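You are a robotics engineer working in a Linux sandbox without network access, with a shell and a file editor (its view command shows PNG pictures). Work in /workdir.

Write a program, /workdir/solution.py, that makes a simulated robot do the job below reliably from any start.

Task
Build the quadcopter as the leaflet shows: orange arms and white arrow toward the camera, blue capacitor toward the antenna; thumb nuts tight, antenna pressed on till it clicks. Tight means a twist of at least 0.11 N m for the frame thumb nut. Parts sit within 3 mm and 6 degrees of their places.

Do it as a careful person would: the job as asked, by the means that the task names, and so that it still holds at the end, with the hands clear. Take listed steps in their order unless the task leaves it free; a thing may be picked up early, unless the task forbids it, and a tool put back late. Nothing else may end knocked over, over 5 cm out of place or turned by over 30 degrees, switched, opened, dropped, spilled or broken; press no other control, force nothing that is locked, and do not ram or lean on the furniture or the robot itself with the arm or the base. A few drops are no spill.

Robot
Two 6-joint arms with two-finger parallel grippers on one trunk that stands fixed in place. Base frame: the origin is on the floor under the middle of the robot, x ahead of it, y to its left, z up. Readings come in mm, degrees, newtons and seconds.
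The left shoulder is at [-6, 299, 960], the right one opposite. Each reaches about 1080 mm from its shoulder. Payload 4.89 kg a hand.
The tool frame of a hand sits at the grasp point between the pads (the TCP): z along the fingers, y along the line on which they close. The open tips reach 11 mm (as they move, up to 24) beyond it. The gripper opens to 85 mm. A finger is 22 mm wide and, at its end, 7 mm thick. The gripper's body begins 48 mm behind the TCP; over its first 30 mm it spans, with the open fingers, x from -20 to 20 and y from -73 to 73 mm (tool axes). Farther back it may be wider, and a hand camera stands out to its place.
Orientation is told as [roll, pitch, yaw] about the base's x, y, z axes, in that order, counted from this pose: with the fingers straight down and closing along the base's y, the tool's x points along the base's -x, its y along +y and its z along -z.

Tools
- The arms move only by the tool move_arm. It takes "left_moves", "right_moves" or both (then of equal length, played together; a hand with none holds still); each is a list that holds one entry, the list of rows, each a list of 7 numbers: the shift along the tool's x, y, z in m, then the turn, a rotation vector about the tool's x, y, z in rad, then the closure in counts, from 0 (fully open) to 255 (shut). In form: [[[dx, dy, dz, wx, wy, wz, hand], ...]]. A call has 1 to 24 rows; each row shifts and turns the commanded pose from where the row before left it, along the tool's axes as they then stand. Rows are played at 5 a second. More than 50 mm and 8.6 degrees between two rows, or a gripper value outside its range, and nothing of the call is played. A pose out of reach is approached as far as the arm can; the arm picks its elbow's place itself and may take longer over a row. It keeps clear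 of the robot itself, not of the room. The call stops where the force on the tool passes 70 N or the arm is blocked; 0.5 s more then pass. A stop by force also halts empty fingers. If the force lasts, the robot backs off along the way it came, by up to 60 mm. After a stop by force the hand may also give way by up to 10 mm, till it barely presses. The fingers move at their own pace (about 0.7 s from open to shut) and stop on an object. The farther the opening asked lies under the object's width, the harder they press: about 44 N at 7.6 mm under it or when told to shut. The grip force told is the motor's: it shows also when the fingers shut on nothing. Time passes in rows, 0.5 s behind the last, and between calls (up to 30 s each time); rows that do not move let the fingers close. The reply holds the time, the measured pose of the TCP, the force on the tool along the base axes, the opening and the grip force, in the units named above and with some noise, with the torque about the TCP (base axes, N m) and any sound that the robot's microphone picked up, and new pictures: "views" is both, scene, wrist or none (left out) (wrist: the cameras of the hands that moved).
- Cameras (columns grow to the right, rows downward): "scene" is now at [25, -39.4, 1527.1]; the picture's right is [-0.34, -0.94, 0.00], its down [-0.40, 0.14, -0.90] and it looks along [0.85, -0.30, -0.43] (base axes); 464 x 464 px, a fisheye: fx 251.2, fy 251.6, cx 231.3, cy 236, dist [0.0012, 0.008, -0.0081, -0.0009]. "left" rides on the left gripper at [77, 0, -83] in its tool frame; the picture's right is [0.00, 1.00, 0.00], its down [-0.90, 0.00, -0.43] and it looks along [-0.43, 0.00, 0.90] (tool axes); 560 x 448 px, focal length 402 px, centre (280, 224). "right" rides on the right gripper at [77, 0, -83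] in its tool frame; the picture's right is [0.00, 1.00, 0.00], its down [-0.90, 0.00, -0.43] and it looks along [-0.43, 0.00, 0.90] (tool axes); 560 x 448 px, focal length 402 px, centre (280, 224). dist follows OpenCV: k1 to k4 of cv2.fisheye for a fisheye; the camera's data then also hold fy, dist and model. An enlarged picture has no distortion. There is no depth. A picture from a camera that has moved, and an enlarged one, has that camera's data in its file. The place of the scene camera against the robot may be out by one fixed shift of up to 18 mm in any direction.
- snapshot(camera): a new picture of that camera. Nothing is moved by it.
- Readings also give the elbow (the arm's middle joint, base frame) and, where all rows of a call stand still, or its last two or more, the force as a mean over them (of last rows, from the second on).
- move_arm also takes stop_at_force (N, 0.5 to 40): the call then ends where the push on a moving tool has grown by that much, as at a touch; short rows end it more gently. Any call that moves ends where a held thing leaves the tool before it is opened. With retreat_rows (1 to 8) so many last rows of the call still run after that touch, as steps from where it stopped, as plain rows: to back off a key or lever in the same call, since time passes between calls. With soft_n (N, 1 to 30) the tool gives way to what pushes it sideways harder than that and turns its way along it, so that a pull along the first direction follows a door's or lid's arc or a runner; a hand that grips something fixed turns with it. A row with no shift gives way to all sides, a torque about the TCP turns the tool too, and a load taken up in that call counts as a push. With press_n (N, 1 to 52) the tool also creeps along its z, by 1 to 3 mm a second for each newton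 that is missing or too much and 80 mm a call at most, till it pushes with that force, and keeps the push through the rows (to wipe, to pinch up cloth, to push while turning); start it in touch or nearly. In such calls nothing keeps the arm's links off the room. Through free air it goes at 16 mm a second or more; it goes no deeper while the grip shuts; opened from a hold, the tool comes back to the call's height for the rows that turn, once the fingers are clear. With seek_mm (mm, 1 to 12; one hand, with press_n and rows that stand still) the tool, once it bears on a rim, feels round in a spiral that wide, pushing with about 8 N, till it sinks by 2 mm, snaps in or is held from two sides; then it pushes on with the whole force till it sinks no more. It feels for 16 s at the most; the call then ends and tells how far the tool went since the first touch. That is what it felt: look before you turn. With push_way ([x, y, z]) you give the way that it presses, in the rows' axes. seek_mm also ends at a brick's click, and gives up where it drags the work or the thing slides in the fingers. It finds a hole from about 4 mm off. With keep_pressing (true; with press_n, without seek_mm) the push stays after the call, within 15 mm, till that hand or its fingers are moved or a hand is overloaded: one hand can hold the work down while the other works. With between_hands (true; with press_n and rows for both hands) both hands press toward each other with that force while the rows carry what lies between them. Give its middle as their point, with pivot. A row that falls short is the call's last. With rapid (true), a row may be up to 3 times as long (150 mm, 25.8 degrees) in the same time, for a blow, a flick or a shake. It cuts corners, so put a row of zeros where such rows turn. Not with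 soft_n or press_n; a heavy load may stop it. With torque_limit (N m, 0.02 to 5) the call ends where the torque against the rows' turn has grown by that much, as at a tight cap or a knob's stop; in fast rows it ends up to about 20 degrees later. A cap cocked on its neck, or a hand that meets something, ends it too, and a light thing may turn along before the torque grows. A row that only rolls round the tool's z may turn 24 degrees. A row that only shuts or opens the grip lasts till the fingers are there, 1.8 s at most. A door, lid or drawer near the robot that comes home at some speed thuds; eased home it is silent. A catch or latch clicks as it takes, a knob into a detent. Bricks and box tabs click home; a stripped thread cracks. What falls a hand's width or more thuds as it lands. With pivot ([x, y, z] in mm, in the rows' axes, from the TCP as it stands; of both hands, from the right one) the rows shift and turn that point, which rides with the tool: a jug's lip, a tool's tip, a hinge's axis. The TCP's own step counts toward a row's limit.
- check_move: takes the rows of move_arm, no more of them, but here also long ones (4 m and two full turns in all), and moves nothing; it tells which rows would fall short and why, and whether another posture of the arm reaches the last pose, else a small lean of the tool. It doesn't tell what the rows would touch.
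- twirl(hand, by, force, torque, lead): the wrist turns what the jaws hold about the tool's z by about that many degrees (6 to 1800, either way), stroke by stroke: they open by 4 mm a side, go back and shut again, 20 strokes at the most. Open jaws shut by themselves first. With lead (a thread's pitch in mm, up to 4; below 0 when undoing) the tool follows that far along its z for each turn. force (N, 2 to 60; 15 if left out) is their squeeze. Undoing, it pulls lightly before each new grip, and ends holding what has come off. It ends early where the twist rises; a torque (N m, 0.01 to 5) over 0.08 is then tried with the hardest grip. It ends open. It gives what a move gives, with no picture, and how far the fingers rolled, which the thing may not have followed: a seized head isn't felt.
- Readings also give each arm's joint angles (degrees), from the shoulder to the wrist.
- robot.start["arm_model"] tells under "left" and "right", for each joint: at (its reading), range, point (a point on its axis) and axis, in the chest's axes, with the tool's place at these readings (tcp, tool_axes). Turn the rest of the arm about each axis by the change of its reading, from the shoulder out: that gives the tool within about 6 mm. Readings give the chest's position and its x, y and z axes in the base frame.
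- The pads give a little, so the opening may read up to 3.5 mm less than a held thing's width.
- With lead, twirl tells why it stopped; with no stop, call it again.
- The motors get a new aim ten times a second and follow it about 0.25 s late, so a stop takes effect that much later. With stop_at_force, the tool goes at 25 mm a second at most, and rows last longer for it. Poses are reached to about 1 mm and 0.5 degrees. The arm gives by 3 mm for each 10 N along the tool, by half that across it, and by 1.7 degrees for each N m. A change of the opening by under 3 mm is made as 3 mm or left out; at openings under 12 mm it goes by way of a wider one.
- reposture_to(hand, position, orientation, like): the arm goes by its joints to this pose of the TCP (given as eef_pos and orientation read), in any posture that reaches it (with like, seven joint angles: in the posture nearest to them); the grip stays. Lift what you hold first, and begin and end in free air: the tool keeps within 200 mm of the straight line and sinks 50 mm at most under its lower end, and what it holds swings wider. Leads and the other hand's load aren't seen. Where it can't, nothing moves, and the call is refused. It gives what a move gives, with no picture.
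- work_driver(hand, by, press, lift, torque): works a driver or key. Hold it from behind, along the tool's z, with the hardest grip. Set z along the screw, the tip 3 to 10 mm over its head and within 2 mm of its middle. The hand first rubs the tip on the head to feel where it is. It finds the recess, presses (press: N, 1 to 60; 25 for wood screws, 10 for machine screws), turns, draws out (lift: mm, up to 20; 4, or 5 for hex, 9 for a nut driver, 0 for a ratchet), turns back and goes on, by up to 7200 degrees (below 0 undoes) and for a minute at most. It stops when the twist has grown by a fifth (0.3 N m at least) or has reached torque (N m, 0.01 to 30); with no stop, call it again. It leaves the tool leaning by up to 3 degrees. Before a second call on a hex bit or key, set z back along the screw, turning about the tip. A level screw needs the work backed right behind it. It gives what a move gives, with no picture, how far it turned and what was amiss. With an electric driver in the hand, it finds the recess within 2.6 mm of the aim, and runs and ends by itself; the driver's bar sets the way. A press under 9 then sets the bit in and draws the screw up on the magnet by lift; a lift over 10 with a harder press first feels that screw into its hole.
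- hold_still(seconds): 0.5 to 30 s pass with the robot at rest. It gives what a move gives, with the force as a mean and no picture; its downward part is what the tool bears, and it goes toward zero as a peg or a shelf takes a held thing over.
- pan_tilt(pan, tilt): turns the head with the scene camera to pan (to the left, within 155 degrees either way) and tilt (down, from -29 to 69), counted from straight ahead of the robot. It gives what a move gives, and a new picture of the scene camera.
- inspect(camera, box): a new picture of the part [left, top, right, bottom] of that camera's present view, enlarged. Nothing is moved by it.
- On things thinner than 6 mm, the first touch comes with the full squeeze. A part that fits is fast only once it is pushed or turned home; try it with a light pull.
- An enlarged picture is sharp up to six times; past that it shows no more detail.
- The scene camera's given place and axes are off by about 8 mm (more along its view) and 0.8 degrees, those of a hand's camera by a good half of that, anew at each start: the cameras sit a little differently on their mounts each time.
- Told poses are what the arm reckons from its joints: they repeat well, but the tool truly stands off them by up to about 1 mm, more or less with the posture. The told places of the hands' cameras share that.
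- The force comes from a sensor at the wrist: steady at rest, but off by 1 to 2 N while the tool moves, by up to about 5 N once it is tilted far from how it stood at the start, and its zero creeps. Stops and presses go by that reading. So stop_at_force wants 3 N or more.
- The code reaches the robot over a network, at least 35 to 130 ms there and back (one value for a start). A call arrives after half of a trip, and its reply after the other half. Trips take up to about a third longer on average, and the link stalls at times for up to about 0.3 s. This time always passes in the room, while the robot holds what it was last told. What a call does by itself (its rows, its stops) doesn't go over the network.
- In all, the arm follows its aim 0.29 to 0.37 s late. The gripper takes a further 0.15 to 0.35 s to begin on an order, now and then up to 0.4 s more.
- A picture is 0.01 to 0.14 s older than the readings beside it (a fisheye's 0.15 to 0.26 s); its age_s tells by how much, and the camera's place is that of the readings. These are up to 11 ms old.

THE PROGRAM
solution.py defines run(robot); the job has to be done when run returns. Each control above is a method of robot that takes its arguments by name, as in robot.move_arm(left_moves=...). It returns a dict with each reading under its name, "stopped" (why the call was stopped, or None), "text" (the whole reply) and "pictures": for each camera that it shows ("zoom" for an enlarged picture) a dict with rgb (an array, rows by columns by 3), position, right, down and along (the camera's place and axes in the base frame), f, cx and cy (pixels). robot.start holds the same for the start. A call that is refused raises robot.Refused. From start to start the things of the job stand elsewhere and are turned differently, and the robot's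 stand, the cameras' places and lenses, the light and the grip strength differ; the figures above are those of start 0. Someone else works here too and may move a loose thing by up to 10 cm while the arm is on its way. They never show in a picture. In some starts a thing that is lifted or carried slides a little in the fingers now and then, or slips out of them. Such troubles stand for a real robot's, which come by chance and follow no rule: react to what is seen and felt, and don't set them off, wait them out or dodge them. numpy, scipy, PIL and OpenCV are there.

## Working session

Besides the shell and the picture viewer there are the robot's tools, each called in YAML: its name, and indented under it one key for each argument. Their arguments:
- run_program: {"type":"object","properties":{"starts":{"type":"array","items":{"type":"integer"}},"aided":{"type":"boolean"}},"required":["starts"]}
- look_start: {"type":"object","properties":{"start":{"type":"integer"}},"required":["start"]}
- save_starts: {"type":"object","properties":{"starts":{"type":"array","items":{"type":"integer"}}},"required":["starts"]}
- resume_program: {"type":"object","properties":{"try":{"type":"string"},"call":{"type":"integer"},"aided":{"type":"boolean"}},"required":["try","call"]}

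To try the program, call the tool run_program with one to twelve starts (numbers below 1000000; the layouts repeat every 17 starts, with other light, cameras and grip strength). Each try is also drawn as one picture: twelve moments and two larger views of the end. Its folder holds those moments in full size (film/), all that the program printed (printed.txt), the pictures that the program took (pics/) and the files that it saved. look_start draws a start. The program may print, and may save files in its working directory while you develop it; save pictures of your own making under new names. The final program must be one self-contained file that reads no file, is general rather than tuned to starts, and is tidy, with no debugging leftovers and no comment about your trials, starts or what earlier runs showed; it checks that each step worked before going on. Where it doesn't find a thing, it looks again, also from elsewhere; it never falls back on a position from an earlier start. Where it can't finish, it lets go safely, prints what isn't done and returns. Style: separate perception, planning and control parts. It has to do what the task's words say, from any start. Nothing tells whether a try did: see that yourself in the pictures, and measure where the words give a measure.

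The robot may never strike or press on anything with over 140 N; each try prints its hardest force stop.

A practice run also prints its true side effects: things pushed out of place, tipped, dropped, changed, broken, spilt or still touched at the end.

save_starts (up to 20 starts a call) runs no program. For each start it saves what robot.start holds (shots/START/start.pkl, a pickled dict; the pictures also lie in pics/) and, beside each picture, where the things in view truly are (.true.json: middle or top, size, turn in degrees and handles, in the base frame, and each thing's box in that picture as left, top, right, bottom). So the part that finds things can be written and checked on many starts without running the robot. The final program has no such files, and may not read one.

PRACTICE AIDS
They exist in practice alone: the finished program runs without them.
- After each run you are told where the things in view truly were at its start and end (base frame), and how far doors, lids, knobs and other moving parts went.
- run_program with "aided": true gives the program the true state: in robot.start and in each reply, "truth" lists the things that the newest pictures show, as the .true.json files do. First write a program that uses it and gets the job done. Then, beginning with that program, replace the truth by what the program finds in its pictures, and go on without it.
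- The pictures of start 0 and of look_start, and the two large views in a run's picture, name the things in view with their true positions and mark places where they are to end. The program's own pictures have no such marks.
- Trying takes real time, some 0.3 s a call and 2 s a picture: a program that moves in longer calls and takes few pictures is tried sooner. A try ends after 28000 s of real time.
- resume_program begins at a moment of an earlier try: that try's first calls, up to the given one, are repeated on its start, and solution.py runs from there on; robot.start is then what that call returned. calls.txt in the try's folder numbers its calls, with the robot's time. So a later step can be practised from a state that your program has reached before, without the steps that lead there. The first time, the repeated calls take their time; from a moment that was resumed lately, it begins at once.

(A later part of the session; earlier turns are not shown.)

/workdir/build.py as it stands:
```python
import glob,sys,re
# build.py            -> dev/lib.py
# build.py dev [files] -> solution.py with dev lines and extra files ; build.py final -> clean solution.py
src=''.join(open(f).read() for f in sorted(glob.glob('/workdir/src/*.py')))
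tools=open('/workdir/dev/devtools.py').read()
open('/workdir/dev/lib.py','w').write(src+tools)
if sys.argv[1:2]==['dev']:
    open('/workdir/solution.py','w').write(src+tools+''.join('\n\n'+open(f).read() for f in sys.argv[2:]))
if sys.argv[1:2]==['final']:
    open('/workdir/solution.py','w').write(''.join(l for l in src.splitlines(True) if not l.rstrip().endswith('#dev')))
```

```bash
cd /workdir; python3 build.py final; wc solution.py; sed -n 1,420p solution.py
```

```text
  2746  16358 139325 solution.py
"""Builds the quadcopter of the leaflet with a two-armed robot.

The right hand does all the fitting; the left hand passes over the parts that the right cannot reach.
Lengths are in mm, angles in degrees, poses are 4 x 4 matrices in the robot's base frame.

Geometry, shapes, the kit: models of the parts, with their grips and their places in the leaflet's steps.
Perception: finds the parts by their colours and measures them by their edges, in the hand cameras' pictures.
Planning: chooses the next move from how things now lie, and a clear way for the hand.
Control: moves the hands, and picks up, sets down and fits the parts by sight and by feel.
The job: takes the steps in their order, checks each, and looks and tries again where one goes wrong.
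"""
import itertools
from collections import Counter
from dataclasses import dataclass, field, replace
from functools import cached_property, lru_cache

import cv2
import numpy as np
from scipy import ndimage
from scipy.linalg import block_diag
from scipy.spatial import ConvexHull
from scipy.spatial.transform import Rotation


class Trouble(Exception):
    """A step did not go as planned; it may be tried again."""


class Impasse(Exception):
    """The job cannot be taken any further."""


# ======================================================================================================
# Geometry
# ======================================================================================================

UP = np.array([0.0, 0.0, 1.0])
FINGERS_DOWN = np.diag([-1.0, 1.0, -1.0, 1.0])


def pose(position=(0, 0, 0), rotation=None):
    result = np.eye(4)
    result[:3, 3] = position
    if rotation is not None:
        result[:3, :3] = rotation
    return result


def shift(x=0.0, y=0.0, z=0.0):
    return pose((x, y, z))


def raised(frame, height):
    return shift(z=height) @ frame


def turn(axis, degrees):
    """A turn about the axis named 'x', 'y' or 'z'."""
    i, j = {"x": (1, 2), "y": (2, 0), "z": (0, 1)}[axis]
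    cos, sin = np.cos(np.radians(degrees)), np.sin(np.radians(degrees))
    result = np.eye(4)
    result[i, i], result[i, j], result[j, i], result[j, j] = cos, -sin, sin, cos
    return result


def spun(frame, point, degrees):
    """The frame, turned about the upright line through one of its points."""
    pivot = shift(*place(frame, point))
    return pivot @ turn("z", degrees) @ inverse(pivot) @ frame


def from_vector(radians):
    return Rotation.from_rotvec(radians).as_matrix()


def to_vector(rotation):
    return Rotation.from_matrix(rotation[:3, :3]).as_rotvec()


def inverse(frame):
    return pose(-frame[:3, :3].T @ frame[:3, 3], frame[:3, :3].T)


def place(frame, points):
    """Points given in a frame, expressed in that frame's parent."""
    return np.asarray(points, float) @ frame[:3, :3].T + frame[:3, 3]


def place_all(frames, points):
    return points @ frames[:, :3, :3].transpose(0, 2, 1) + frames[:, None, :3, 3]


def unit(vectors):
    return vectors / np.maximum(np.linalg.norm(vectors, axis=-1, keepdims=True), 1e-12)


def heading(frame):
    return np.degrees(np.arctan2(frame[..., 1, 0], frame[..., 0, 0]))


def lean(frame):
    """The angle between the frame's z axis and straight up."""
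    return np.degrees(np.arccos(np.clip(frame[2, 2], -1, 1)))


def distance(a, b):
    return float(np.linalg.norm(a[:3, 3] - b[:3, 3]))


def angle_between(a, b):
    return float(np.degrees(np.linalg.norm(to_vector(a[:3, :3].T @ b[:3, :3]))))


def blend(a, b, share):
    """The pose that lies this share of the way from a to b."""
    rotation = a[:3, :3] @ from_vector(share * to_vector(a[:3, :3].T @ b[:3, :3]))
    return pose(a[:3, 3] + share * (b[:3, 3] - a[:3, 3]), rotation)


def aligning(source, target):
    """The smallest rotation that takes one direction to another."""
    axis = np.cross(source, target)
    return from_vector(unit(axis) * np.arctan2(np.linalg.norm(axis), source @ target))


def levelled(frame):
    """The frame, tipped by the least that sets its z axis straight up."""
    return pose(frame[:3, 3], aligning(frame[:3, 2], UP) @ frame[:3, :3])


# ======================================================================================================
# Shapes: every thing is a set of convex, coloured pieces
# ======================================================================================================

TABLE_Z = 740.0
TRAY_FLOOR = 4.0
CORNERS = [(1, 1), (1, -1), (-1, -1), (-1, 1)]
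STUDS = [(32.0 * a, 21.0 * b) for a, b in CORNERS]
STACK_PINS = [(15.25 * a, 15.25 * b) for a, b in CORNERS]
CAMERA_PINS = [(62.0, 11.5), (62.0, -11.5)]
SOCKET = (-82.0, 0.0)
MOTOR = (105.0, 0.0)
STUD_TOP = 55.0
PEG_SPACING = 15.0


class Piece:
    """A convex solid of one colour. Holes are convex outlines that run through it along z."""

    def __init__(self, vertices, colour, holes=(), traced=True):
        self.vertices = np.asarray(vertices, float)
        self.colour = colour
        self.holes = [np.asarray(hole, float) for hole in holes]
        self.traced = traced and colour != "metal"
        hull = ConvexHull(self.vertices)
        self.triangles = self.vertices[hull.simplices]
        self.planes = np.unique(hull.equations.round(5), axis=0)
        self.hole_planes = [ConvexHull(hole).equations for hole in self.holes]
        self.low, self.high = self.vertices.min(0), self.vertices.max(0)
        self.centre = (self.low + self.high) / 2
        self.radius = np.linalg.norm(self.vertices - self.centre, axis=1).max()

    def moved(self, frame, traced=True):
        """The piece at another pose, which has to be upright if the piece has holes."""
        holes = [place(frame, at_height(hole, 0))[:, :2] for hole in self.holes]
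        return Piece(place(frame, self.vertices), self.colour, holes, self.traced and traced)

    def entry(self, origin, rays):
        """How far along each unit ray the piece is met; infinite where it is missed."""
        result = np.full(len(rays), np.inf)
        offset = self.centre - origin
        near = np.flatnonzero((rays @ offset) ** 2 >= offset @ offset - self.radius ** 2)
        if not len(near):
            return result
        rays = rays[near]
        slope = rays @ self.planes[:, :3].T
        slope[np.abs(slope) < 1e-9] = 1e-9
        reach = -(self.planes[:, :3] @ origin + self.planes[:, 3]) / slope
        enters = np.where(slope < 0, reach, -np.inf).max(1)
        hit = (enters < np.where(slope > 0, reach, np.inf).min(1)) & (enters > 0)
        for planes in self.hole_planes:
            through = hit.copy()
            for z in (self.low[2], self.high[2]):
                spot = origin[:2] + rays[:, :2] * ((z - origin[2]) / (rays[:, 2:] + 1e-12))
                through &= (spot @ planes[:, :2].T + planes[:, 2]).max(1) < 0
            hit &= ~through
        result[near[hit]] = enters[hit]
        return result

    def surface(self, spacing):
        """Points spread over the piece's faces."""
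        points = [self.vertices]
        for a, b, c in self.triangles:
            steps = int(max(np.linalg.norm(b - a), np.linalg.norm(c - a), np.linalg.norm(c - b)) / spacing) + 1
            u, v = np.mgrid[:steps + 1, :steps + 1].reshape(2, -1) / steps
            inside = u + v <= 1 + 1e-9
            points.append(a + u[inside, None] * (b - a) + v[inside, None] * (c - a))
        return thinned(np.vstack(points), spacing * 0.7)


def thinned(points, spacing):
    cells = (points / spacing).round().astype(np.int64) @ (1, 1 << 20, 1 << 40)
    return points[np.unique(cells, return_index=True)[1]]


def circle(diameter, at=(0, 0), sides=20, start=0.0):
    angles = np.radians(start + np.arange(sides) * 360 / sides)
    return np.asarray(at) + diameter / 2 * np.c_[np.cos(angles), np.sin(angles)]


def rectangle(x0, x1, y0, y1):
    return np.array([(x0, y0), (x1, y0), (x1, y1), (x0, y1)], float)


def mirrored(upper_half):
    """A counter-clockwise outline from its corners with y > 0, listed from front to back."""
    upper_half = np.asarray(upper_half, float)
    return np.vstack([upper_half, upper_half[::-1] * (1, -1)])


def rounded(outline, cut):
    """The outline with each corner bent round, from that far before it to that far behind it."""
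    points = []
    cuts = np.broadcast_to(cut, len(outline))
    for before, corner, after, size in zip(np.roll(outline, 1, 0), outline, np.roll(outline, -1, 0), cuts):
        a, b = corner + size * unit(before - corner), corner + size * unit(after - corner)
        points += [(1 - t) ** 2 * a + 2 * t * (1 - t) * corner + t ** 2 * b for t in (0, 1 / 3, 2 / 3, 1)]
    return np.array(points)


def at_height(outline, z):
    return np.c_[outline, np.full(len(outline), float(z))]


def slab(outline, z0, z1, colour, holes=(), traced=True):
    return Piece(np.vstack([at_height(outline, z0), at_height(outline, z1)]), colour, holes, traced)


def box(x0, x1, y0, y1, z0, z1, colour, traced=True):
    return slab(rectangle(x0, x1, min(y0, y1), max(y0, y1)), z0, z1, colour, traced=traced)


def turned(profile, colour, at=(0, 0), traced=True):
    """A round piece from its (diameter, height) pairs."""
    return Piece(np.vstack([at_height(circle(d, at), z) for d, z in profile]), colour, traced=traced)


def bore(diameter, z, at=(0, 0)):
    """The dark mouth of a deep hole in a face at height z."""
    return turned([(diameter, z - 0.02), (diameter, z + 0.02)], "bore", at)


def arrow(tail, neck, tip, shaft, head, z, colour):
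    return [box(tail, neck, -shaft / 2, shaft / 2, z, z + 0.15, colour),
            slab(np.array([(neck, -head / 2), (tip, 0), (neck, head / 2)]), z, z + 0.15, colour)]


def bottom_plate_pieces():
    outline = rounded(mirrored([(78, 17.95), (40, 28.9), (-40, 28.9), (-92.9, 9.95)]), 6.9)
    windows = [rounded(rectangle(-8.1, 8.1, -9.1, 9.1), 4.2), rounded(rectangle(-68.1, -49.9, -5.1, 5.1), 4.2)]
    pieces = [slab(outline, 8.8, 10.8, "black", windows)] + arrow(49, 56, 63.1, 3.4, 9.9, 11.1, "orange")
    for x, y in STUDS:
        peg = (x - np.sign(x) * PEG_SPACING / 2 ** 0.5, y - np.sign(y) * PEG_SPACING / 2 ** 0.5)
        pieces += [turned([(14, 0), (14, 8.8)], "black", (x, y), traced=False),
                   turned([(4, 11), (4, 43.2)], "metal", (x, y)),
                   turned([(4.06, 43.2), (4.06, STUD_TOP - 1.2), (1.9, STUD_TOP)], "steel", (x, y)),
                   turned([(4, 11), (4, 14.3), (2, 15.6)], "metal", peg)]
    pieces += [turned([(3.6, 11), (3.6, 21.5), (1.6, 23)], "metal", at) for at in CAMERA_PINS]
    return pieces + [turned([(14, 0), (14, 8.8)], "black", (-80, 0), traced=False),
                     slab(circle(11, SOCKET, 6, 30), 11.1, 14.8, "gold"),
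                     turned([(6, 14.8), (6, 21.8), (4.6, 22.8)], "gold", SOCKET)]


def motor_arm_pieces(colour):
    root = rounded(mirrored([(34.1, 5.45), (10, 6.35), (-20.35, 6.35)]), [0.1, 5, 4.4, 4.4, 5, 0.1])
    sleeve = [at_height(rectangle(34.1, 61.9, -6.15, 6.15), z) for z in (0.25, 6.95)]
    return [slab(root, 0.25, 4.75, "black", [circle(4.55), circle(4.55, (-PEG_SPACING, 0))]),
            box(20, 34.1, -3.3, 3.3, 4.75, 7, "black"),
            Piece(np.vstack(sleeve + [at_height(rectangle(34.7, 61.3, -5.55, 5.55), 7.7)]), colour),
            slab(rectangle(61.9, 80.9, -5.65, 5.65), 0.25, 4.75, "black"), box(61.9, 92, -3.3, 3.3, 4.75, 7, "black"),
            slab(np.vstack([[(80.9, 5.65), (80.9, -5.65)], circle(28.7, MOTOR)]), 0.25, 4.75, "black"),
            turned([(18, -11), (27.5, -1), (27.5, 0.25)], colour, MOTOR, traced=False),
            turned([(27.8, 4.75), (27.8, 20.4), (26, 21.1)], "black", MOTOR),
            turned([(25, 21.1), (24, 21.6)], "metal", MOTOR), turned([(5, 21.6), (5, 38)], "metal", MOTOR)]


def clamp_plate_pieces():
    holes = [circle(4.45, at) for at in STUDS] + [circle(16.2)]
    pieces = [slab(rounded(rectangle(-40.9, 40.9, -28.9, 28.9), 8.8), 0.2, 2.3, "black", holes)]
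    for at in STACK_PINS:
        pieces += [slab(circle(5.9, at, 6), 2.5, 5.5, "steel"),
                   turned([(3, 5.5), (3, 22.5), (1.4, 24)], "metal", at)]
    return pieces


def grommets(colour):
    pieces = []
    for at in STACK_PINS:
        pieces += [turned([(6.5, 0), (7.25, 1.2), (7.25, 3.2)], colour, at, traced=False),
                   turned([(7.25, 4.9), (7.25, 6.9), (6.5, 8)], colour, at), bore(3.8, 8, at)]
    return pieces


def speed_controller_pieces():
    can = turned([(8.7, 0), (9.7, 0.6), (9.7, 14.7), (8.7, 15.3)], "blue")
    return grommets("purple") + [
        slab(rounded(rectangle(-20.9, 20.9, -20.9, 20.9), 3.8), 3.3, 4.9, "green"),
        box(-10.4, 10.4, -16.9, 16.9, 4.9, 7.9, "red"), box(-11, 11, -17, 17, 0.2, 3.3, "black", traced=False),
        box(-11.5, 11.5, 17.5, 20.9, 4.9, 5, "metal"), box(-11.5, 11.5, -20.9, -17.5, 4.9, 5, "metal"),
        box(-23, -19, -2.5, 2.5, 4.9, 6, "metal"), can.moved(shift(-38.2, 0, 5.1) @ turn("y", 90))]


def flight_controller_pieces():
    return grommets("yellow") + arrow(2, 10, 18, 3.9, 11.2, 4.95, "white") + [
        slab(rounded(rectangle(-19.45, 19.45, -19.45, 19.45), 4), 3.3, 4.95, "blue"),
        box(-10, 0, -5, 5, 4.95, 6, "black"), box(-17, -11.8, -8.2, 8.2, 4.95, 5.5, "metal"),
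        box(-6, 6, 14, 18.9, 4.95, 7.85, "white"), box(-4.4, 4.4, -19.3, -12.3, 4.95, 8, "metal"),
        box(-11, 11, -15, 15, 0.2, 3.3, "black", traced=False)]


def nose_camera_pieces():
    lens = turned([(13.5, -1), (16, 4), (16, 8.6), (12, 11.3)], "black")
    pieces = [box(-9.9, 7.6, -16, 16, 0, 4.8, "crimson"), box(-8.9, 4.8, -9.4, 9.4, 4.8, 24.6, "black"),
              lens.moved(shift(6, 0, 16.3) @ turn("y", 75))]
    for side in (1, -1):
        pieces += [slab(rounded(rectangle(-10, 6.9, *sorted((9.4 * side, 16 * side))), 1.2), 4.8, 24, "crimson"),
                   bore(4.3, 24, (0, 11.6 * side))]
    return pieces


def standoff_pieces():
    return [turned([(10.2, 0), (11, 0.5), (11, 27.5), (10.2, 28)], "red")]


def top_plate_pieces():
    outline = rounded(mirrored([(67.9, 16.9), (40, 28.9), (-40, 28.9), (-67.9, 16.9)]), 6.8)
    holes = [circle(4.45, at) for at in STUDS]
    holes += [rounded(rectangle(-10.9, 10.9, y - 1.6, y + 1.6), 1.2) for y in (22.5, -22.5)]
    holes += [rounded(rectangle(x - 4.55, x + 4.55, -8.05, 8.05), 3.2) for x in (56.4, -56.4)]
    return [slab(outline, 0.2, 2.3, "black", holes), box(-45.8, 45.8, -9.9, 9.9, 2.5, 3.75, "grey")]


def nut_pieces():
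    return [turned([(13, 0), (13, 2.8)], "gold"), turned([(17.9, 2.8), (17.9, 11.9)], "gold"),
            bore(4.15, 11.9), bore(4.15, 0)]


def antenna_pieces():
    return [turned([(12.5, 0), (12.5, 10.7)], "gold"), turned([(12, 10.7), (12, 18), (6, 20)], "black"),
            turned([(5.1, 20), (5.1, 53)], "black"),
            turned([(6.3, 53), (17.7, 57.4), (17.7, 69.9), (14.6, 72)], "red")]


def tray_pieces(length, ribs, pegs=()):
    """A tray whose x axis points away from the robot, with its label at the near side."""
    a, b, rim = 112, length / 2, 10.5
    pieces = [slab(rounded(rectangle(-a, a, -b, b), 8), 0, TRAY_FLOOR, "tray"),
              box(-104, -94, -46, 46, TRAY_FLOOR, TRAY_FLOOR + 0.2, "metal")]
    pieces += [box(4 - a, a - 4, side * (b - 3.5), side * b, TRAY_FLOOR, rim, "tray") for side in (1, -1)]
    pieces += [box(x, x + 3.5, 4 - b, b - 4, TRAY_FLOOR, rim, "tray") for x in (-a, a - 3.5)]
    pieces += [box(x - p, x + p, y - q, y + q, TRAY_FLOOR, top, "tray") for x, y, p, q, top in ribs]
    return pieces + [turned([(4, TRAY_FLOOR), (4, 16)], "tray", at) for at in pegs]


def leaflet_pieces():
    """The standing leaflet, with its origin in the middle of its lower front edge."""
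    return [Piece([(x, y, z) for y in (210, -210) for x, z in ((0, 0), (120, 265), (193, 0))], "white")]


FINGER_WIDTH = 22.0
FULLY_OPEN = 85.2


def fingertip(opening):
    """How far the fingers' ends lie beyond the TCP."""
    return float(np.interp(opening, [0, 11, 18.5, 32.5, 45, 58.5, 72.5, 85.2],
                           [24.3, 24.6, 24.5, 23.6, 21.9, 19.6, 15.7, 11.1]))


def hand_pieces(opening, closing_to=None):
    """The gripper in its tool frame: two pads, their links, and the housings of the drive and the camera.
    With closing_to, the pads fill the room that they sweep."""
    half, edge = opening / 2, FINGER_WIDTH / 2
    closing_to = opening if closing_to is None else closing_to
    pads, links = [], []
    for side in (1, -1):
        def level(x, inner, outer, z):
            return [(a * x, side * y, z) for a in (1, -1) for y in (inner, outer)]
        tip, root = fingertip(closing_to), fingertip(opening) - 37
        pads.append(Piece(level(edge, closing_to / 2, half + 7, tip) + level(edge, closing_to / 2, half + 14, root),
                          "hand"))
        links.append(Piece(level(14, half + 2, half + 17, root) + level(20, half + 2, half + 31, root - 22)
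                           + level(20, 5, half / 2 + 52, -78), "hand"))
    return pads + links + [box(-38, 38, -44, 44, -150, -62, "hand"), box(38, 105, -28, 28, -125, -62, "hand"),
                           turned([(125, -300), (125, -140)], "hand")]


class Shape:
    """Pieces that belong together."""

    def __init__(self, pieces):
        self.pieces = pieces
        self.vertices = np.vstack([piece.vertices for piece in pieces])
        self.low, self.high = self.vertices.min(0), self.vertices.max(0)
        self.centre = (self.low + self.high) / 2
        self.radius = np.linalg.norm(self.vertices - self.centre, axis=1).max()

    @cached_property
    def skin(self):
        return thinned(np.vstack([piece.surface(1.2) for piece in self.pieces]), 0.8)

    @cached_property
    def rough_skin(self):
        return thinned(self.skin, 4.0)


@dataclass(eq=False)
class Body:
    """A shape at a pose."""
    shape: Shape
```

run_program:
  starts: [204,205,208,211,216,217,218,219,220,206,210,213]

```text
start 204: the simulator could not run this start; take another

start 205: the program ran to its end; ended at 1764 s after 802 calls; force stops 0; side effects: none; picture: runs/030_start205/film.png
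truly, at the start (base frame, mm): bottom plate middle [928.0, -282.0, 767.0], turned 169.0 degrees; orange motor arm middle [841.0, -11.0, 769.0], turned -87.0 degrees; standoff middle [817.0, -439.0, 754.0], turned -145.0 degrees; orange motor arm middle [941.0, -6.0, 769.0], turned -87.0 degrees; teal motor arm middle [891.0, -8.0, 769.0], turned -87.0 degrees; teal motor arm middle [991.0, -3.0, 769.0], turned -87.0 degrees; standoff middle [826.0, -677.0, 758.0], turned -34.0 degrees; clamp plate middle [913.0, -709.0, 767.0], turned -141.0 degrees; speed controller board middle [935.0, -486.0, 749.0], turned -90.0 degrees; nose camera middle [834.0, 94.0, 757.0], turned 144.0 degrees; top plate middle [916.0, -688.0, 755.0], turned 0.0 degrees; frame thumb nut middle [841.0, -475.0, 750.0], turned -90.0 degrees; frame thumb nut middle [898.0, -559.0, 750.0], turned -61.0 degrees; frame thumb nut middle [934.0, -619.0, 750.0], turned -66.0 degrees; tail antenna middle [946.0, 124.0, 780.0], turned -87.0 degrees
truly, at the end (base frame, mm): bottom plate middle [881.0, -308.0, 767.0], turned 89.0 degrees; orange motor arm middle [826.0, -232.0, 765.0], turned 134.0 degrees; orange motor arm middle [936.0, -233.0, 765.0], turned 46.0 degrees; teal motor arm middle [936.0, -368.0, 765.0], turned -45.0 degrees; standoff middle [859.0, -332.0, 772.0], turned 63.0 degrees; teal motor arm middle [824.0, -367.0, 765.0], turned -136.0 degrees; clamp plate middle [880.0, -300.0, 768.0], turned 89.0 degrees; speed controller board middle [880.0, -309.0, 766.0], turned 89.0 degrees; top plate middle [880.0, -301.0, 788.0], turned -92.0 degrees; frame thumb nut middle [859.0, -332.0, 795.0], turned 93.0 degrees; frame thumb nut middle [901.0, -333.0, 795.0], turned -128.0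 degrees; tail antenna middle [879.0, -383.0, 791.0], turned -105.0 degrees
Trying again: the right arm did not get there (stopped in row 18 (right hand): the held thing left the tool; the commanded pose is now the measured one).
The quadcopter is built.

start 208: the simulator could not run this start; take another

start 211: the simulator could not run this start; take another

start 216: the simulator could not run this start; take another

start 217: the simulator could not run this start; take another

start 218: the simulator could not run this start; take another

start 219: the program ran to its end; ended at 1769 s after 801 calls; force stops 0; side effects: none; picture: runs/030_start219/film.png
truly, at the start (base frame, mm): bottom plate middle [805.0, -138.0, 767.0], turned -20.0 degrees; orange motor arm middle [743.0, 97.0, 769.0], turned -90.0 degrees; standoff middle [720.0, -634.0, 754.0], turned -159.0 degrees; orange motor arm middle [843.0, 97.0, 769.0], turned -90.0 degrees; teal motor arm middle [793.0, 97.0, 769.0], turned -90.0 degrees; teal motor arm middle [893.0, 97.0, 769.0], turned -90.0 degrees; standoff middle [701.0, -548.0, 758.0], turned -103.0 degrees; clamp plate middle [771.0, -576.0, 767.0], turned -74.0 degrees; speed controller board middle [818.0, -374.0, 749.0], turned -88.0 degrees; flight controller board middle [876.0, -378.0, 748.0], turned -88.0 degrees; nose camera middle [960.0, 240.0, 753.0], turned 9.0 degrees; top plate middle [807.0, -576.0, 755.0], turned 2.0 degrees; frame thumb nut middle [768.0, -364.0, 750.0], turned -71.0 degrees; frame thumb nut middle [881.0, -445.0, 750.0], turned 58.0 degrees; frame thumb nut middle [867.0, -507.0, 750.0], turned 64.0 degrees; tail antenna middle [855.0, 227.0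, 780.0], turned -90.0 degrees
truly, at the end (base frame, mm): bottom plate middle [792.0, -173.0, 767.0], turned -91.0 degrees; orange motor arm middle [847.0, -248.0, 765.0], turned -45.0 degrees; orange motor arm middle [735.0, -247.0, 765.0], turned -136.0 degrees; standoff middle [813.0, -149.0, 772.0], turned 42.0 degrees; teal motor arm middle [737.0, -113.0, 765.0], turned 134.0 degrees; standoff middle [771.0, -148.0, 772.0], turned -117.0 degrees; teal motor arm middle [848.0, -114.0, 765.0], turned 45.0 degrees; standoff middle [770.0, -212.0, 772.0], turned 30.0 degrees; clamp plate middle [791.0, -181.0, 768.0], turned 89.0 degrees; top plate middle [792.0, -181.0, 788.0], turned 89.0 degrees; frame thumb nut middle [771.0, -148.0, 795.0], turned 7.0 degrees; frame thumb nut middle [813.0, -149.0, 795.0], turned 106.0 degrees; tail antenna middle [793.0, -99.0, 791.0], turned -117.0 degrees; plate tray middle [798.0, -473.0, 748.0], turned -88.0 degrees
The quadcopter is built.

start 220: the simulator could not run this start; take another

start 206: the program ran to its end; ended at 1786 s after 804 calls; force stops 0; side effects: none; picture: runs/030_start206/film.png
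truly, at the start (base frame, mm): bottom plate middle [849.0, -203.0, 767.0], turned 154.0 degrees; orange motor arm middle [706.0, 13.0, 764.0], turned -116.0 degrees; standoff middle [735.0, -466.0, 758.0], turned 10.0 degrees; orange motor arm middle [843.0, 47.0, 769.0], turned -90.0 degrees; teal motor arm middle [793.0, 47.0, 769.0], turned -90.0 degrees; teal motor arm middle [893.0, 47.0, 769.0], turned -90.0 degrees; standoff middle [823.0, -541.0, 758.0], turned -134.0 degrees; clamp plate middle [906.0, -504.0, 763.0], turned 156.0 degrees; speed controller board middle [835.0, -437.0, 749.0], turned -90.0 degrees; flight controller board middle [893.0, -443.0, 748.0], turned -90.0 degrees; nose camera middle [725.0, 170.0, 757.0], turned -91.0 degrees; top plate middle [816.0, -638.0, 755.0], turned 0.0 degrees; frame thumb nut middle [723.0, -411.0, 750.0], turned 87.0 degrees; frame thumb nut middle [729.0, -500.0, 750.0], turned -176.0 degrees; tail antenna middle [855.0, 177.0, 780.0], turned -90.0 degrees; arm tray middle [811.0, 85.0, 747.0], turned -90.0 degrees
truly, at the end (base frame, mm): bottom plate middle [794.0, -249.0, 767.0], turned 89.0 degrees; orange motor arm middle [738.0, -175.0, 765.0], turned 135.0 degrees; standoff middle [773.0, -209.0, 772.0], turned -49.0 degrees; orange motor arm middle [850.0, -175.0, 765.0], turned 45.0 degrees; teal motor arm middle [849.0, -309.0, 765.0], turned -46.0 degrees; teal motor arm middle [737.0, -308.0, 765.0], turned -135.0 degrees; standoff middle [772.0, -274.0, 772.0], turned -46.0 degrees; clamp plate middle [794.0, -241.0, 768.0], turned -91.0 degrees; speed controller board middle [794.0, -250.0, 766.0], turned 89.0 degrees; nose camera middle [795.0, -176.0, 764.0], turned 89.0 degrees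; top plate middle [794.0, -241.0, 788.0], turned 89.0 degrees; frame thumb nut middle [772.0, -273.0, 795.0], turned 92.0 degrees; frame thumb nut middle [814.0, -274.0, 795.0], turned 1.0 degrees; tail antenna middle [792.0, -324.0, 791.0], turned -119.0 degrees; plate tray middle [810.0, -539.0, 748.0], turned -90.0 degrees
Trying again: the right arm did not get there (stopped in row 12 (right hand): the held thing left the tool; the commanded pose is now the measured one).
The quadcopter is built.

start 210: the program ran to its end; ended at 1797 s after 818 calls; force stops 0; side effects: none; picture: runs/030_start210/film.png
truly, at the start (base frame, mm): bottom plate middle [806.0, -183.0, 767.0], turned 107.0 degrees; orange motor arm middle [746.0, -5.0, 764.0], turned 84.0 degrees; standoff middle [795.0, -361.0, 758.0], turned 142.0 degrees; orange motor arm middle [843.0, 97.0, 769.0], turned -90.0 degrees; standoff middle [759.0, -510.0, 758.0], turned 127.0 degrees; teal motor arm middle [793.0, 97.0, 769.0], turned -90.0 degrees; standoff middle [673.0, -450.0, 745.0], turned -79.0 degrees; teal motor arm middle [893.0, 97.0, 769.0], turned -90.0 degrees; standoff middle [900.0, -435.0, 758.0], turned 174.0 degrees; clamp plate middle [705.0, -604.0, 762.0], turned 140.0 degrees; speed controller board middle [835.0, -386.0, 749.0], turned -90.0 degrees; flight controller board middle [727.0, -401.0, 748.0], turned -110.0 degrees; nose camera middle [989.0, 229.0, 753.0], turned -28.0 degrees; top plate middle [816.0, -588.0, 755.0], turned 0.0 degrees; frame thumb nut middle [903.0, -334.0, 746.0], turned 141.0 degrees; frame thumb nut middle [865.0, -520.0, 750.0], turned 27.0 degrees
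truly, at the end (base frame, mm): bottom plate middle [812.0, -176.0, 767.0], turned 104.0 degrees; orange motor arm middle [848.0, -90.0, 765.0], turned 59.0 degrees; orange motor arm middle [740.0, -117.0, 765.0], turned 149.0 degrees; teal motor arm middle [880.0, -221.0, 765.0], turned -32.0 degrees; standoff middle [798.0, -205.0, 772.0], turned 104.0 degrees; teal motor arm middle [773.0, -247.0, 765.0], turned -121.0 degrees; standoff middle [823.0, -132.0, 772.0], turned -93.0 degrees; clamp plate middle [810.0, -168.0, 768.0], turned 104.0 degrees; speed controller board middle [812.0, -177.0, 766.0], turned 104.0 degrees; nose camera middle [795.0, -104.0, 764.0], turned 104.0 degrees; top plate middle [810.0, -169.0, 788.0], turned -76.0 degrees; frame thumb nut middle [839.0, -195.0, 795.0], turned -159.0 degrees; frame thumb nut middle [798.0, -205.0, 795.0], turned 85.0 degrees; frame thumb nut middle [823.0, -133.0, 795.0], turned 162.0 degrees; tail antenna middle [830.0, -248.0, 791.0], turned -153.0 degrees; plate tray middle [814.0, -485.0, 748.0], turned -91.0 degrees
Trying again: the left arm did not get there (stopped in row 15 (left hand): the held thing left the tool; the commanded pose is now the measured one).
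The quadcopter is built.

start 213: the simulator could not run this start; take another
```

```bash
cd /workdir; ls -la runs | tail -15; for d in runs/030_*; do echo $d; ls $d | head; wc -l $d/calls.txt; done; df -h . ; free -m; du -sh runs shots pics
```

```text
drwxr-xr-x  4 agent agent 12288 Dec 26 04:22 029_start111
drwxr-xr-x  4 agent agent 12288 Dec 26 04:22 029_start112
drwxr-xr-x  4 agent agent 12288 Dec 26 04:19 029_start113
drwxr-xr-x  4 agent agent  4096 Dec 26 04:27 030_start204
drwxr-xr-x  4 agent agent  4096 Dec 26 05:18 030_start205
drwxr-xr-x  4 agent agent  4096 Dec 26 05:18 030_start206
drwxr-xr-x  4 agent agent  4096 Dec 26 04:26 030_start208
drwxr-xr-x  4 agent agent  4096 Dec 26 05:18 030_start210
drwxr-xr-x  4 agent agent  4096 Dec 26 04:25 030_start211
drwxr-xr-x  4 agent agent  4096 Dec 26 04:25 030_start213
drwxr-xr-x  4 agent agent  4096 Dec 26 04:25 030_start216
drwxr-xr-x  4 agent agent  4096 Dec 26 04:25 030_start217
drwxr-xr-x  4 agent agent  4096 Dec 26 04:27 030_start218
drwxr-xr-x  4 agent agent  4096 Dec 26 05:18 030_start219
drwxr-xr-x  4 agent agent  4096 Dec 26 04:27 030_start220
runs/030_start204
pics
printed.txt
solution.py
runs/030_start205
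calls.txt
film
film.png
pics
printed.txt
solution.py
802 runs/030_start205/calls.txt
runs/030_start206
calls.txt
film
film.png
pics
printed.txt
solution.py
804 runs/030_start206/calls.txt
runs/030_start208
pics
printed.txt
solution.py
runs/030_start210
calls.txt
film
film.png
pics
printed.txt
solution.py
818 runs/030_start210/calls.txt
runs/030_start211
pics
printed.txt
solution.py
runs/030_start213
pics
printed.txt
solution.py
runs/030_start216
pics
printed.txt
solution.py
runs/030_start217
pics
printed.txt
solution.py
runs/030_start218
pics
printed.txt
solution.py
runs/030_start219
calls.txt
film
film.png
pics
printed.txt
solution.py
801 runs/030_start219/calls.txt
runs/030_start220
pics
printed.txt
solution.py
Filesystem      Size  Used Avail Use% Mounted on
/dev/vda        252G  7.2G   74G   9% /
               total        used        free      shared  buff/cache   available
Mem:            3984         393        3593          13         235        3591
Swap:              0           0           0
5.6G	runs
52M	shots
19M	picswc: runs/030_start204/calls.txt: No such file or directory
wc: runs/030_start208/calls.txt: No such file or directory
wc: runs/030_start211/calls.txt: No such file or directory
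wc: runs/030_start213/calls.txt: No such file or directory
wc: runs/030_start216/calls.txt: No such file or directory
wc: runs/030_start217/calls.txt: No such file or directory
wc: runs/030_start218/calls.txt: No such file or directory
wc: runs/030_start220/calls.txt: No such file or directory
```

View /workdir/runs/030_start205/film.png

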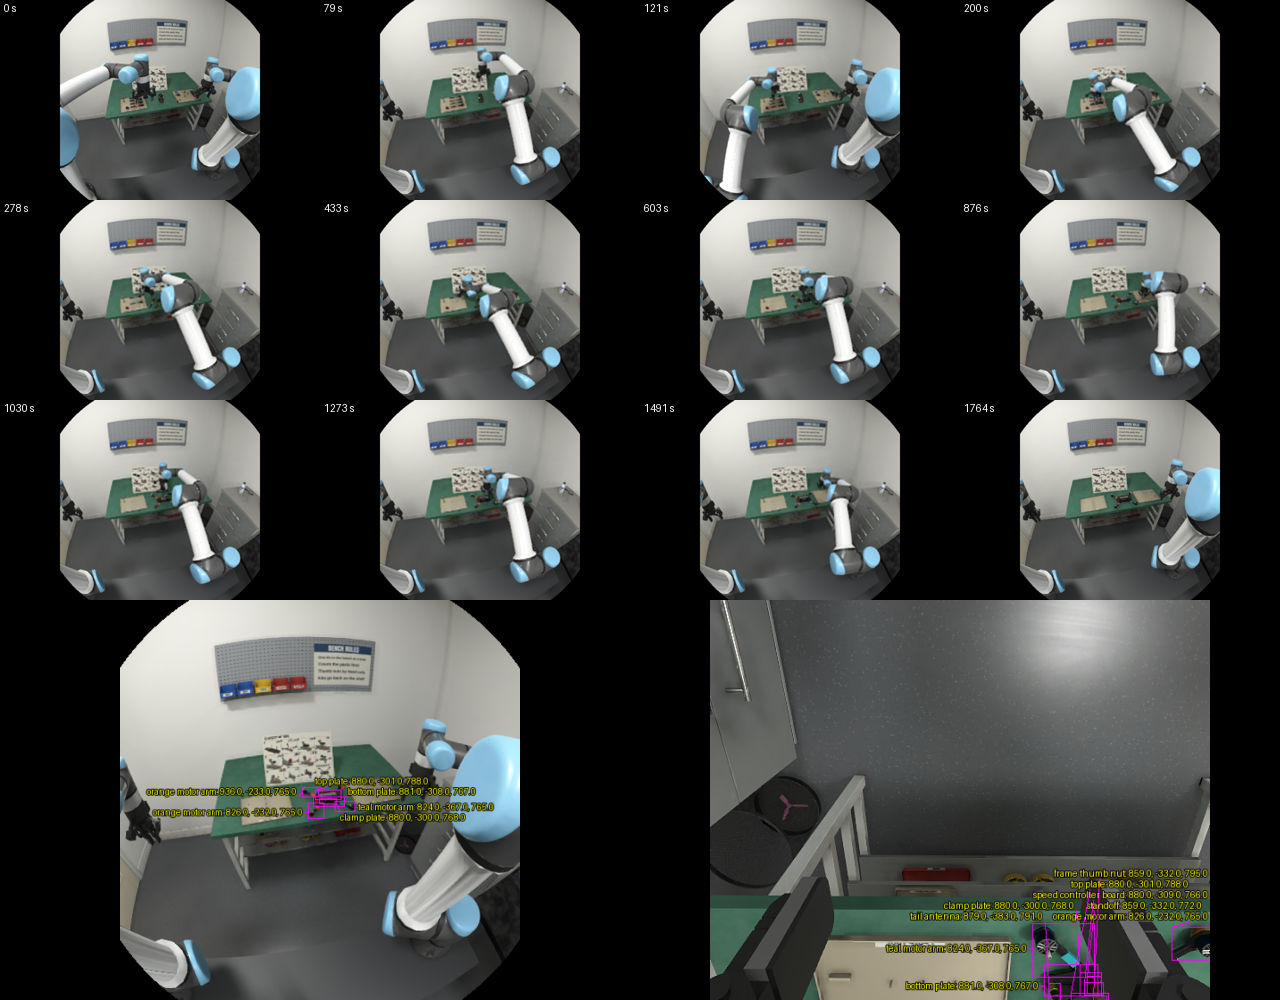

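```bash
cd /workdir; for s in 204 208 211 213 216 217 218 220; do echo "== $s"; ls -la --time-style=full-iso runs/030_start$s runs/030_start$s/pics | tail -n +2 | awk '{print $5,$7,$9}' | tail -8; cat runs/030_start$s/printed.txt | head; done; dmesg 2>/dev/null | tail -20
```

```text
== 204
196 00:00:00.000000000 063_zoom.json
330826 00:00:00.000000000 063_zoom.png
193 00:00:00.000000000 066_zoom.json
327414 00:00:00.000000000 066_zoom.png
194 00:00:00.000000000 068_zoom.json
324300 00:00:00.000000000 068_zoom.png
195 00:00:00.000000000 070_zoom.json
319255 00:00:00.000000000 070_zoom.png
== 208
196 00:00:00.000000000 063_zoom.json
355519 00:00:00.000000000 063_zoom.png
194 00:00:00.000000000 066_zoom.json
346061 00:00:00.000000000 066_zoom.png
194 00:00:00.000000000 068_zoom.json
344658 00:00:00.000000000 068_zoom.png
197 00:00:00.000000000 070_zoom.json
339514 00:00:00.000000000 070_zoom.png
== 211
197 00:00:00.000000000 063_zoom.json
336910 00:00:00.000000000 063_zoom.png
195 00:00:00.000000000 066_zoom.json
338894 00:00:00.000000000 066_zoom.png
194 00:00:00.000000000 068_zoom.json
328110 00:00:00.000000000 068_zoom.png
197 00:00:00.000000000 070_zoom.json
332083 00:00:00.000000000 070_zoom.png
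== 213
195 00:00:00.000000000 063_zoom.json
340534 00:00:00.000000000 063_zoom.png
197 00:00:00.000000000 066_zoom.json
332881 00:00:00.000000000 066_zoom.png
197 00:00:00.000000000 068_zoom.json
326213 00:00:00.000000000 068_zoom.png
197 00:00:00.000000000 071_zoom.json
323735 00:00:00.000000000 071_zoom.png
== 216
194 00:00:00.000000000 061_zoom.json
370664 00:00:00.000000000 061_zoom.png
196 00:00:00.000000000 064_zoom.json
357105 00:00:00.000000000 064_zoom.png
193 00:00:00.000000000 066_zoom.json
350762 00:00:00.000000000 066_zoom.png
196 00:00:00.000000000 068_zoom.json
338251 00:00:00.000000000 068_zoom.png
== 217
198 00:00:00.000000000 063_zoom.json
344856 00:00:00.000000000 063_zoom.png
193 00:00:00.000000000 066_zoom.json
334881 00:00:00.000000000 066_zoom.png
192 00:00:00.000000000 068_zoom.json
339789 00:00:00.000000000 068_zoom.png
198 00:00:00.000000000 070_zoom.json
324194 00:00:00.000000000 070_zoom.png
== 218
199 00:00:00.000000000 063_zoom.json
385188 00:00:00.000000000 063_zoom.png
194 00:00:00.000000000 066_zoom.json
381082 00:00:00.000000000 066_zoom.png
197 00:00:00.000000000 068_zoom.json
383417 00:00:00.000000000 068_zoom.png
197 00:00:00.000000000 071_zoom.json
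378259 00:00:00.000000000 071_zoom.png
== 220
197 00:00:00.000000000 063_zoom.json
401243 00:00:00.000000000 063_zoom.png
196 00:00:00.000000000 066_zoom.json
391589 00:00:00.000000000 066_zoom.png
196 00:00:00.000000000 068_zoom.json
389987 00:00:00.000000000 068_zoom.png
199 00:00:00.000000000 071_zoom.json
377619 00:00:00.000000000 071_zoom.png
```

```bash
cd /workdir; for s in 204 208 211 213 216 217 218 220 205; do echo "== $s: $(ls runs/030_start$s/pics | wc -l) files: $(ls runs/030_start$s/pics | grep png | head -40| tr '\n' ' ' | sed 's/_zoom.png//g')"; done; head -80 runs/030_start205/calls.txt | cut -c1-110
```

```text
== 204: 58 files: 000_left.png 000_right.png 000_scene.png 005_left.png 007_left.png 009_left.png 012_left.png 017_right.png 020_right.png 022_right.png 024_right.png 027_right.png 029_right.png 032 034 036 039 042 044 047 049 053 056 058 061 063 066 068 070 
== 208: 58 files: 000_left.png 000_right.png 000_scene.png 005_left.png 007_left.png 009_left.png 012_left.png 017_right.png 020_right.png 022_right.png 024_right.png 027_right.png 029_right.png 032 034 037 039 042 044 047 049 053 056 058 061 063 066 068 070 
== 211: 58 files: 000_left.png 000_right.png 000_scene.png 005_left.png 007_left.png 009_left.png 012_left.png 017_right.png 020_right.png 022_right.png 024_right.png 027_right.png 029_right.png 032 034 037 039 042 044 047 049 053 056 058 061 063 066 068 070 
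== 213: 58 files: 000_left.png 000_right.png 000_scene.png 005_left.png 007_left.png 009_left.png 012_left.png 017_right.png 020_right.png 022_right.png 024_right.png 027_right.png 029_right.png 032 034 037 039 042 044 047 049 053 056 058 061 063 066 068 071 
== 216: 58 files: 000_left.png 000_right.png 000_scene.png 005_left.png 007_left.png 009_left.png 012_left.png 017_right.png 019_right.png 021_right.png 024_right.png 026_right.png 028_right.png 031 033 035 038 040 043 045 048 052 054 056 059 061 064 066 068 
== 217: 58 files: 000_left.png 000_right.png 000_scene.png 005_left.png 007_left.png 009_left.png 012_left.png 017_right.png 020_right.png 022_right.png 024_right.png 027_right.png 029_right.png 032 034 037 039 042 044 047 049 053 056 058 061 063 066 068 070 
== 218: 58 files: 000_left.png 000_right.png 000_scene.png 005_left.png 007_left.png 009_left.png 012_left.png 017_right.png 020_right.png 022_right.png 024_right.png 027_right.png 029_right.png 032 034 037 039 042 044 047 049 053 056 058 061 063 066 068 071 
== 220: 58 files: 000_left.png 000_right.png 000_scene.png 005_left.png 007_left.png 009_left.png 012_left.png 017_right.png 020_right.png 022_right.png 024_right.png 027_right.png 029_right.png 032 034 037 039 042 044 047 049 053 056 058 061 063 066 068 071 
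== 205: 388 files: 000_left.png 000_right.png 000_scene.png 005_left.png 007_left.png 009_left.png 012_left.png 017_right.png 020_right.png 022_right.png 024_right.png 027_right.png 029_right.png 032 034 037 039 042 044 047 049 053 056 058 061 063 066 068 071 077_right.png 078 081 087 090_right.png 101_right.png 102 105 111 114 119 
1 1.6 s move_arm
2 3.0 s move_arm
3 6.0 s move_arm
4 6.1 s snapshot
5 8.1 s move_arm
6 8.2 s snapshot
7 10.4 s move_arm
8 10.5 s snapshot
9 12.6 s move_arm
10 12.7 s snapshot
11 13.7 s move_arm
12 17.8 s move_arm
13 21.4 s move_arm
14 21.5 s snapshot
15 23.5 s move_arm
16 23.6 s snapshot
17 26.1 s move_arm
18 26.2 s snapshot
19 28.4 s move_arm
20 28.5 s snapshot
21 31.1 s move_arm
22 31.2 s snapshot
23 33.2 s move_arm
24 33.3 s snapshot
25 66.7 s move_arm
26 66.8 s inspect
27 69.1 s move_arm
28 69.3 s inspect
29 72.0 s move_arm
30 72.1 s inspect
31 74.8 s move_arm
32 75.0 s inspect
33 79.0 s move_arm
34 79.0 s inspect
35 82.3 s move_arm
36 82.4 s inspect
37 85.8 s move_arm
38 85.9 s inspect
39 89.2 s move_arm
40 89.3 s inspect
41 94.1 s move_arm
42 98.9 s move_arm
43 99.0 s inspect
44 101.2 s move_arm
45 101.3 s inspect
46 104.0 s move_arm
47 104.0 s inspect
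48 106.8 s move_arm
49 106.9 s inspect
50 110.9 s move_arm
51 111.0 s inspect
52 113.8 s move_arm
53 113.9 s inspect
54 117.2 s move_arm
55 117.3 s inspect
56 120.6 s move_arm
57 120.7 s inspect
58 125.5 s move_arm
59 131.2 s move_arm
60 133.8 s move_arm
61 134.9 s move_arm
62 135.2 s snapshot
63 137.4 s inspect
64 140.0 s move_arm
65 140.5 s inspect
66 144.5 s move_arm
67 148.2 s move_arm
68 151.6 s move_arm
69 154.4 s move_arm
70 154.7 s inspect
71 158.9 s move_arm
72 159.4 s snapshot
73 161.1 s move_arm
74 164.0 s move_arm
75 166.0 s move_arm
76 167.5 s move_arm
77 169.8 s move_arm
78 178.1 s move_arm
79 181.2 s move_arm
80 183.0 s move_arm
```

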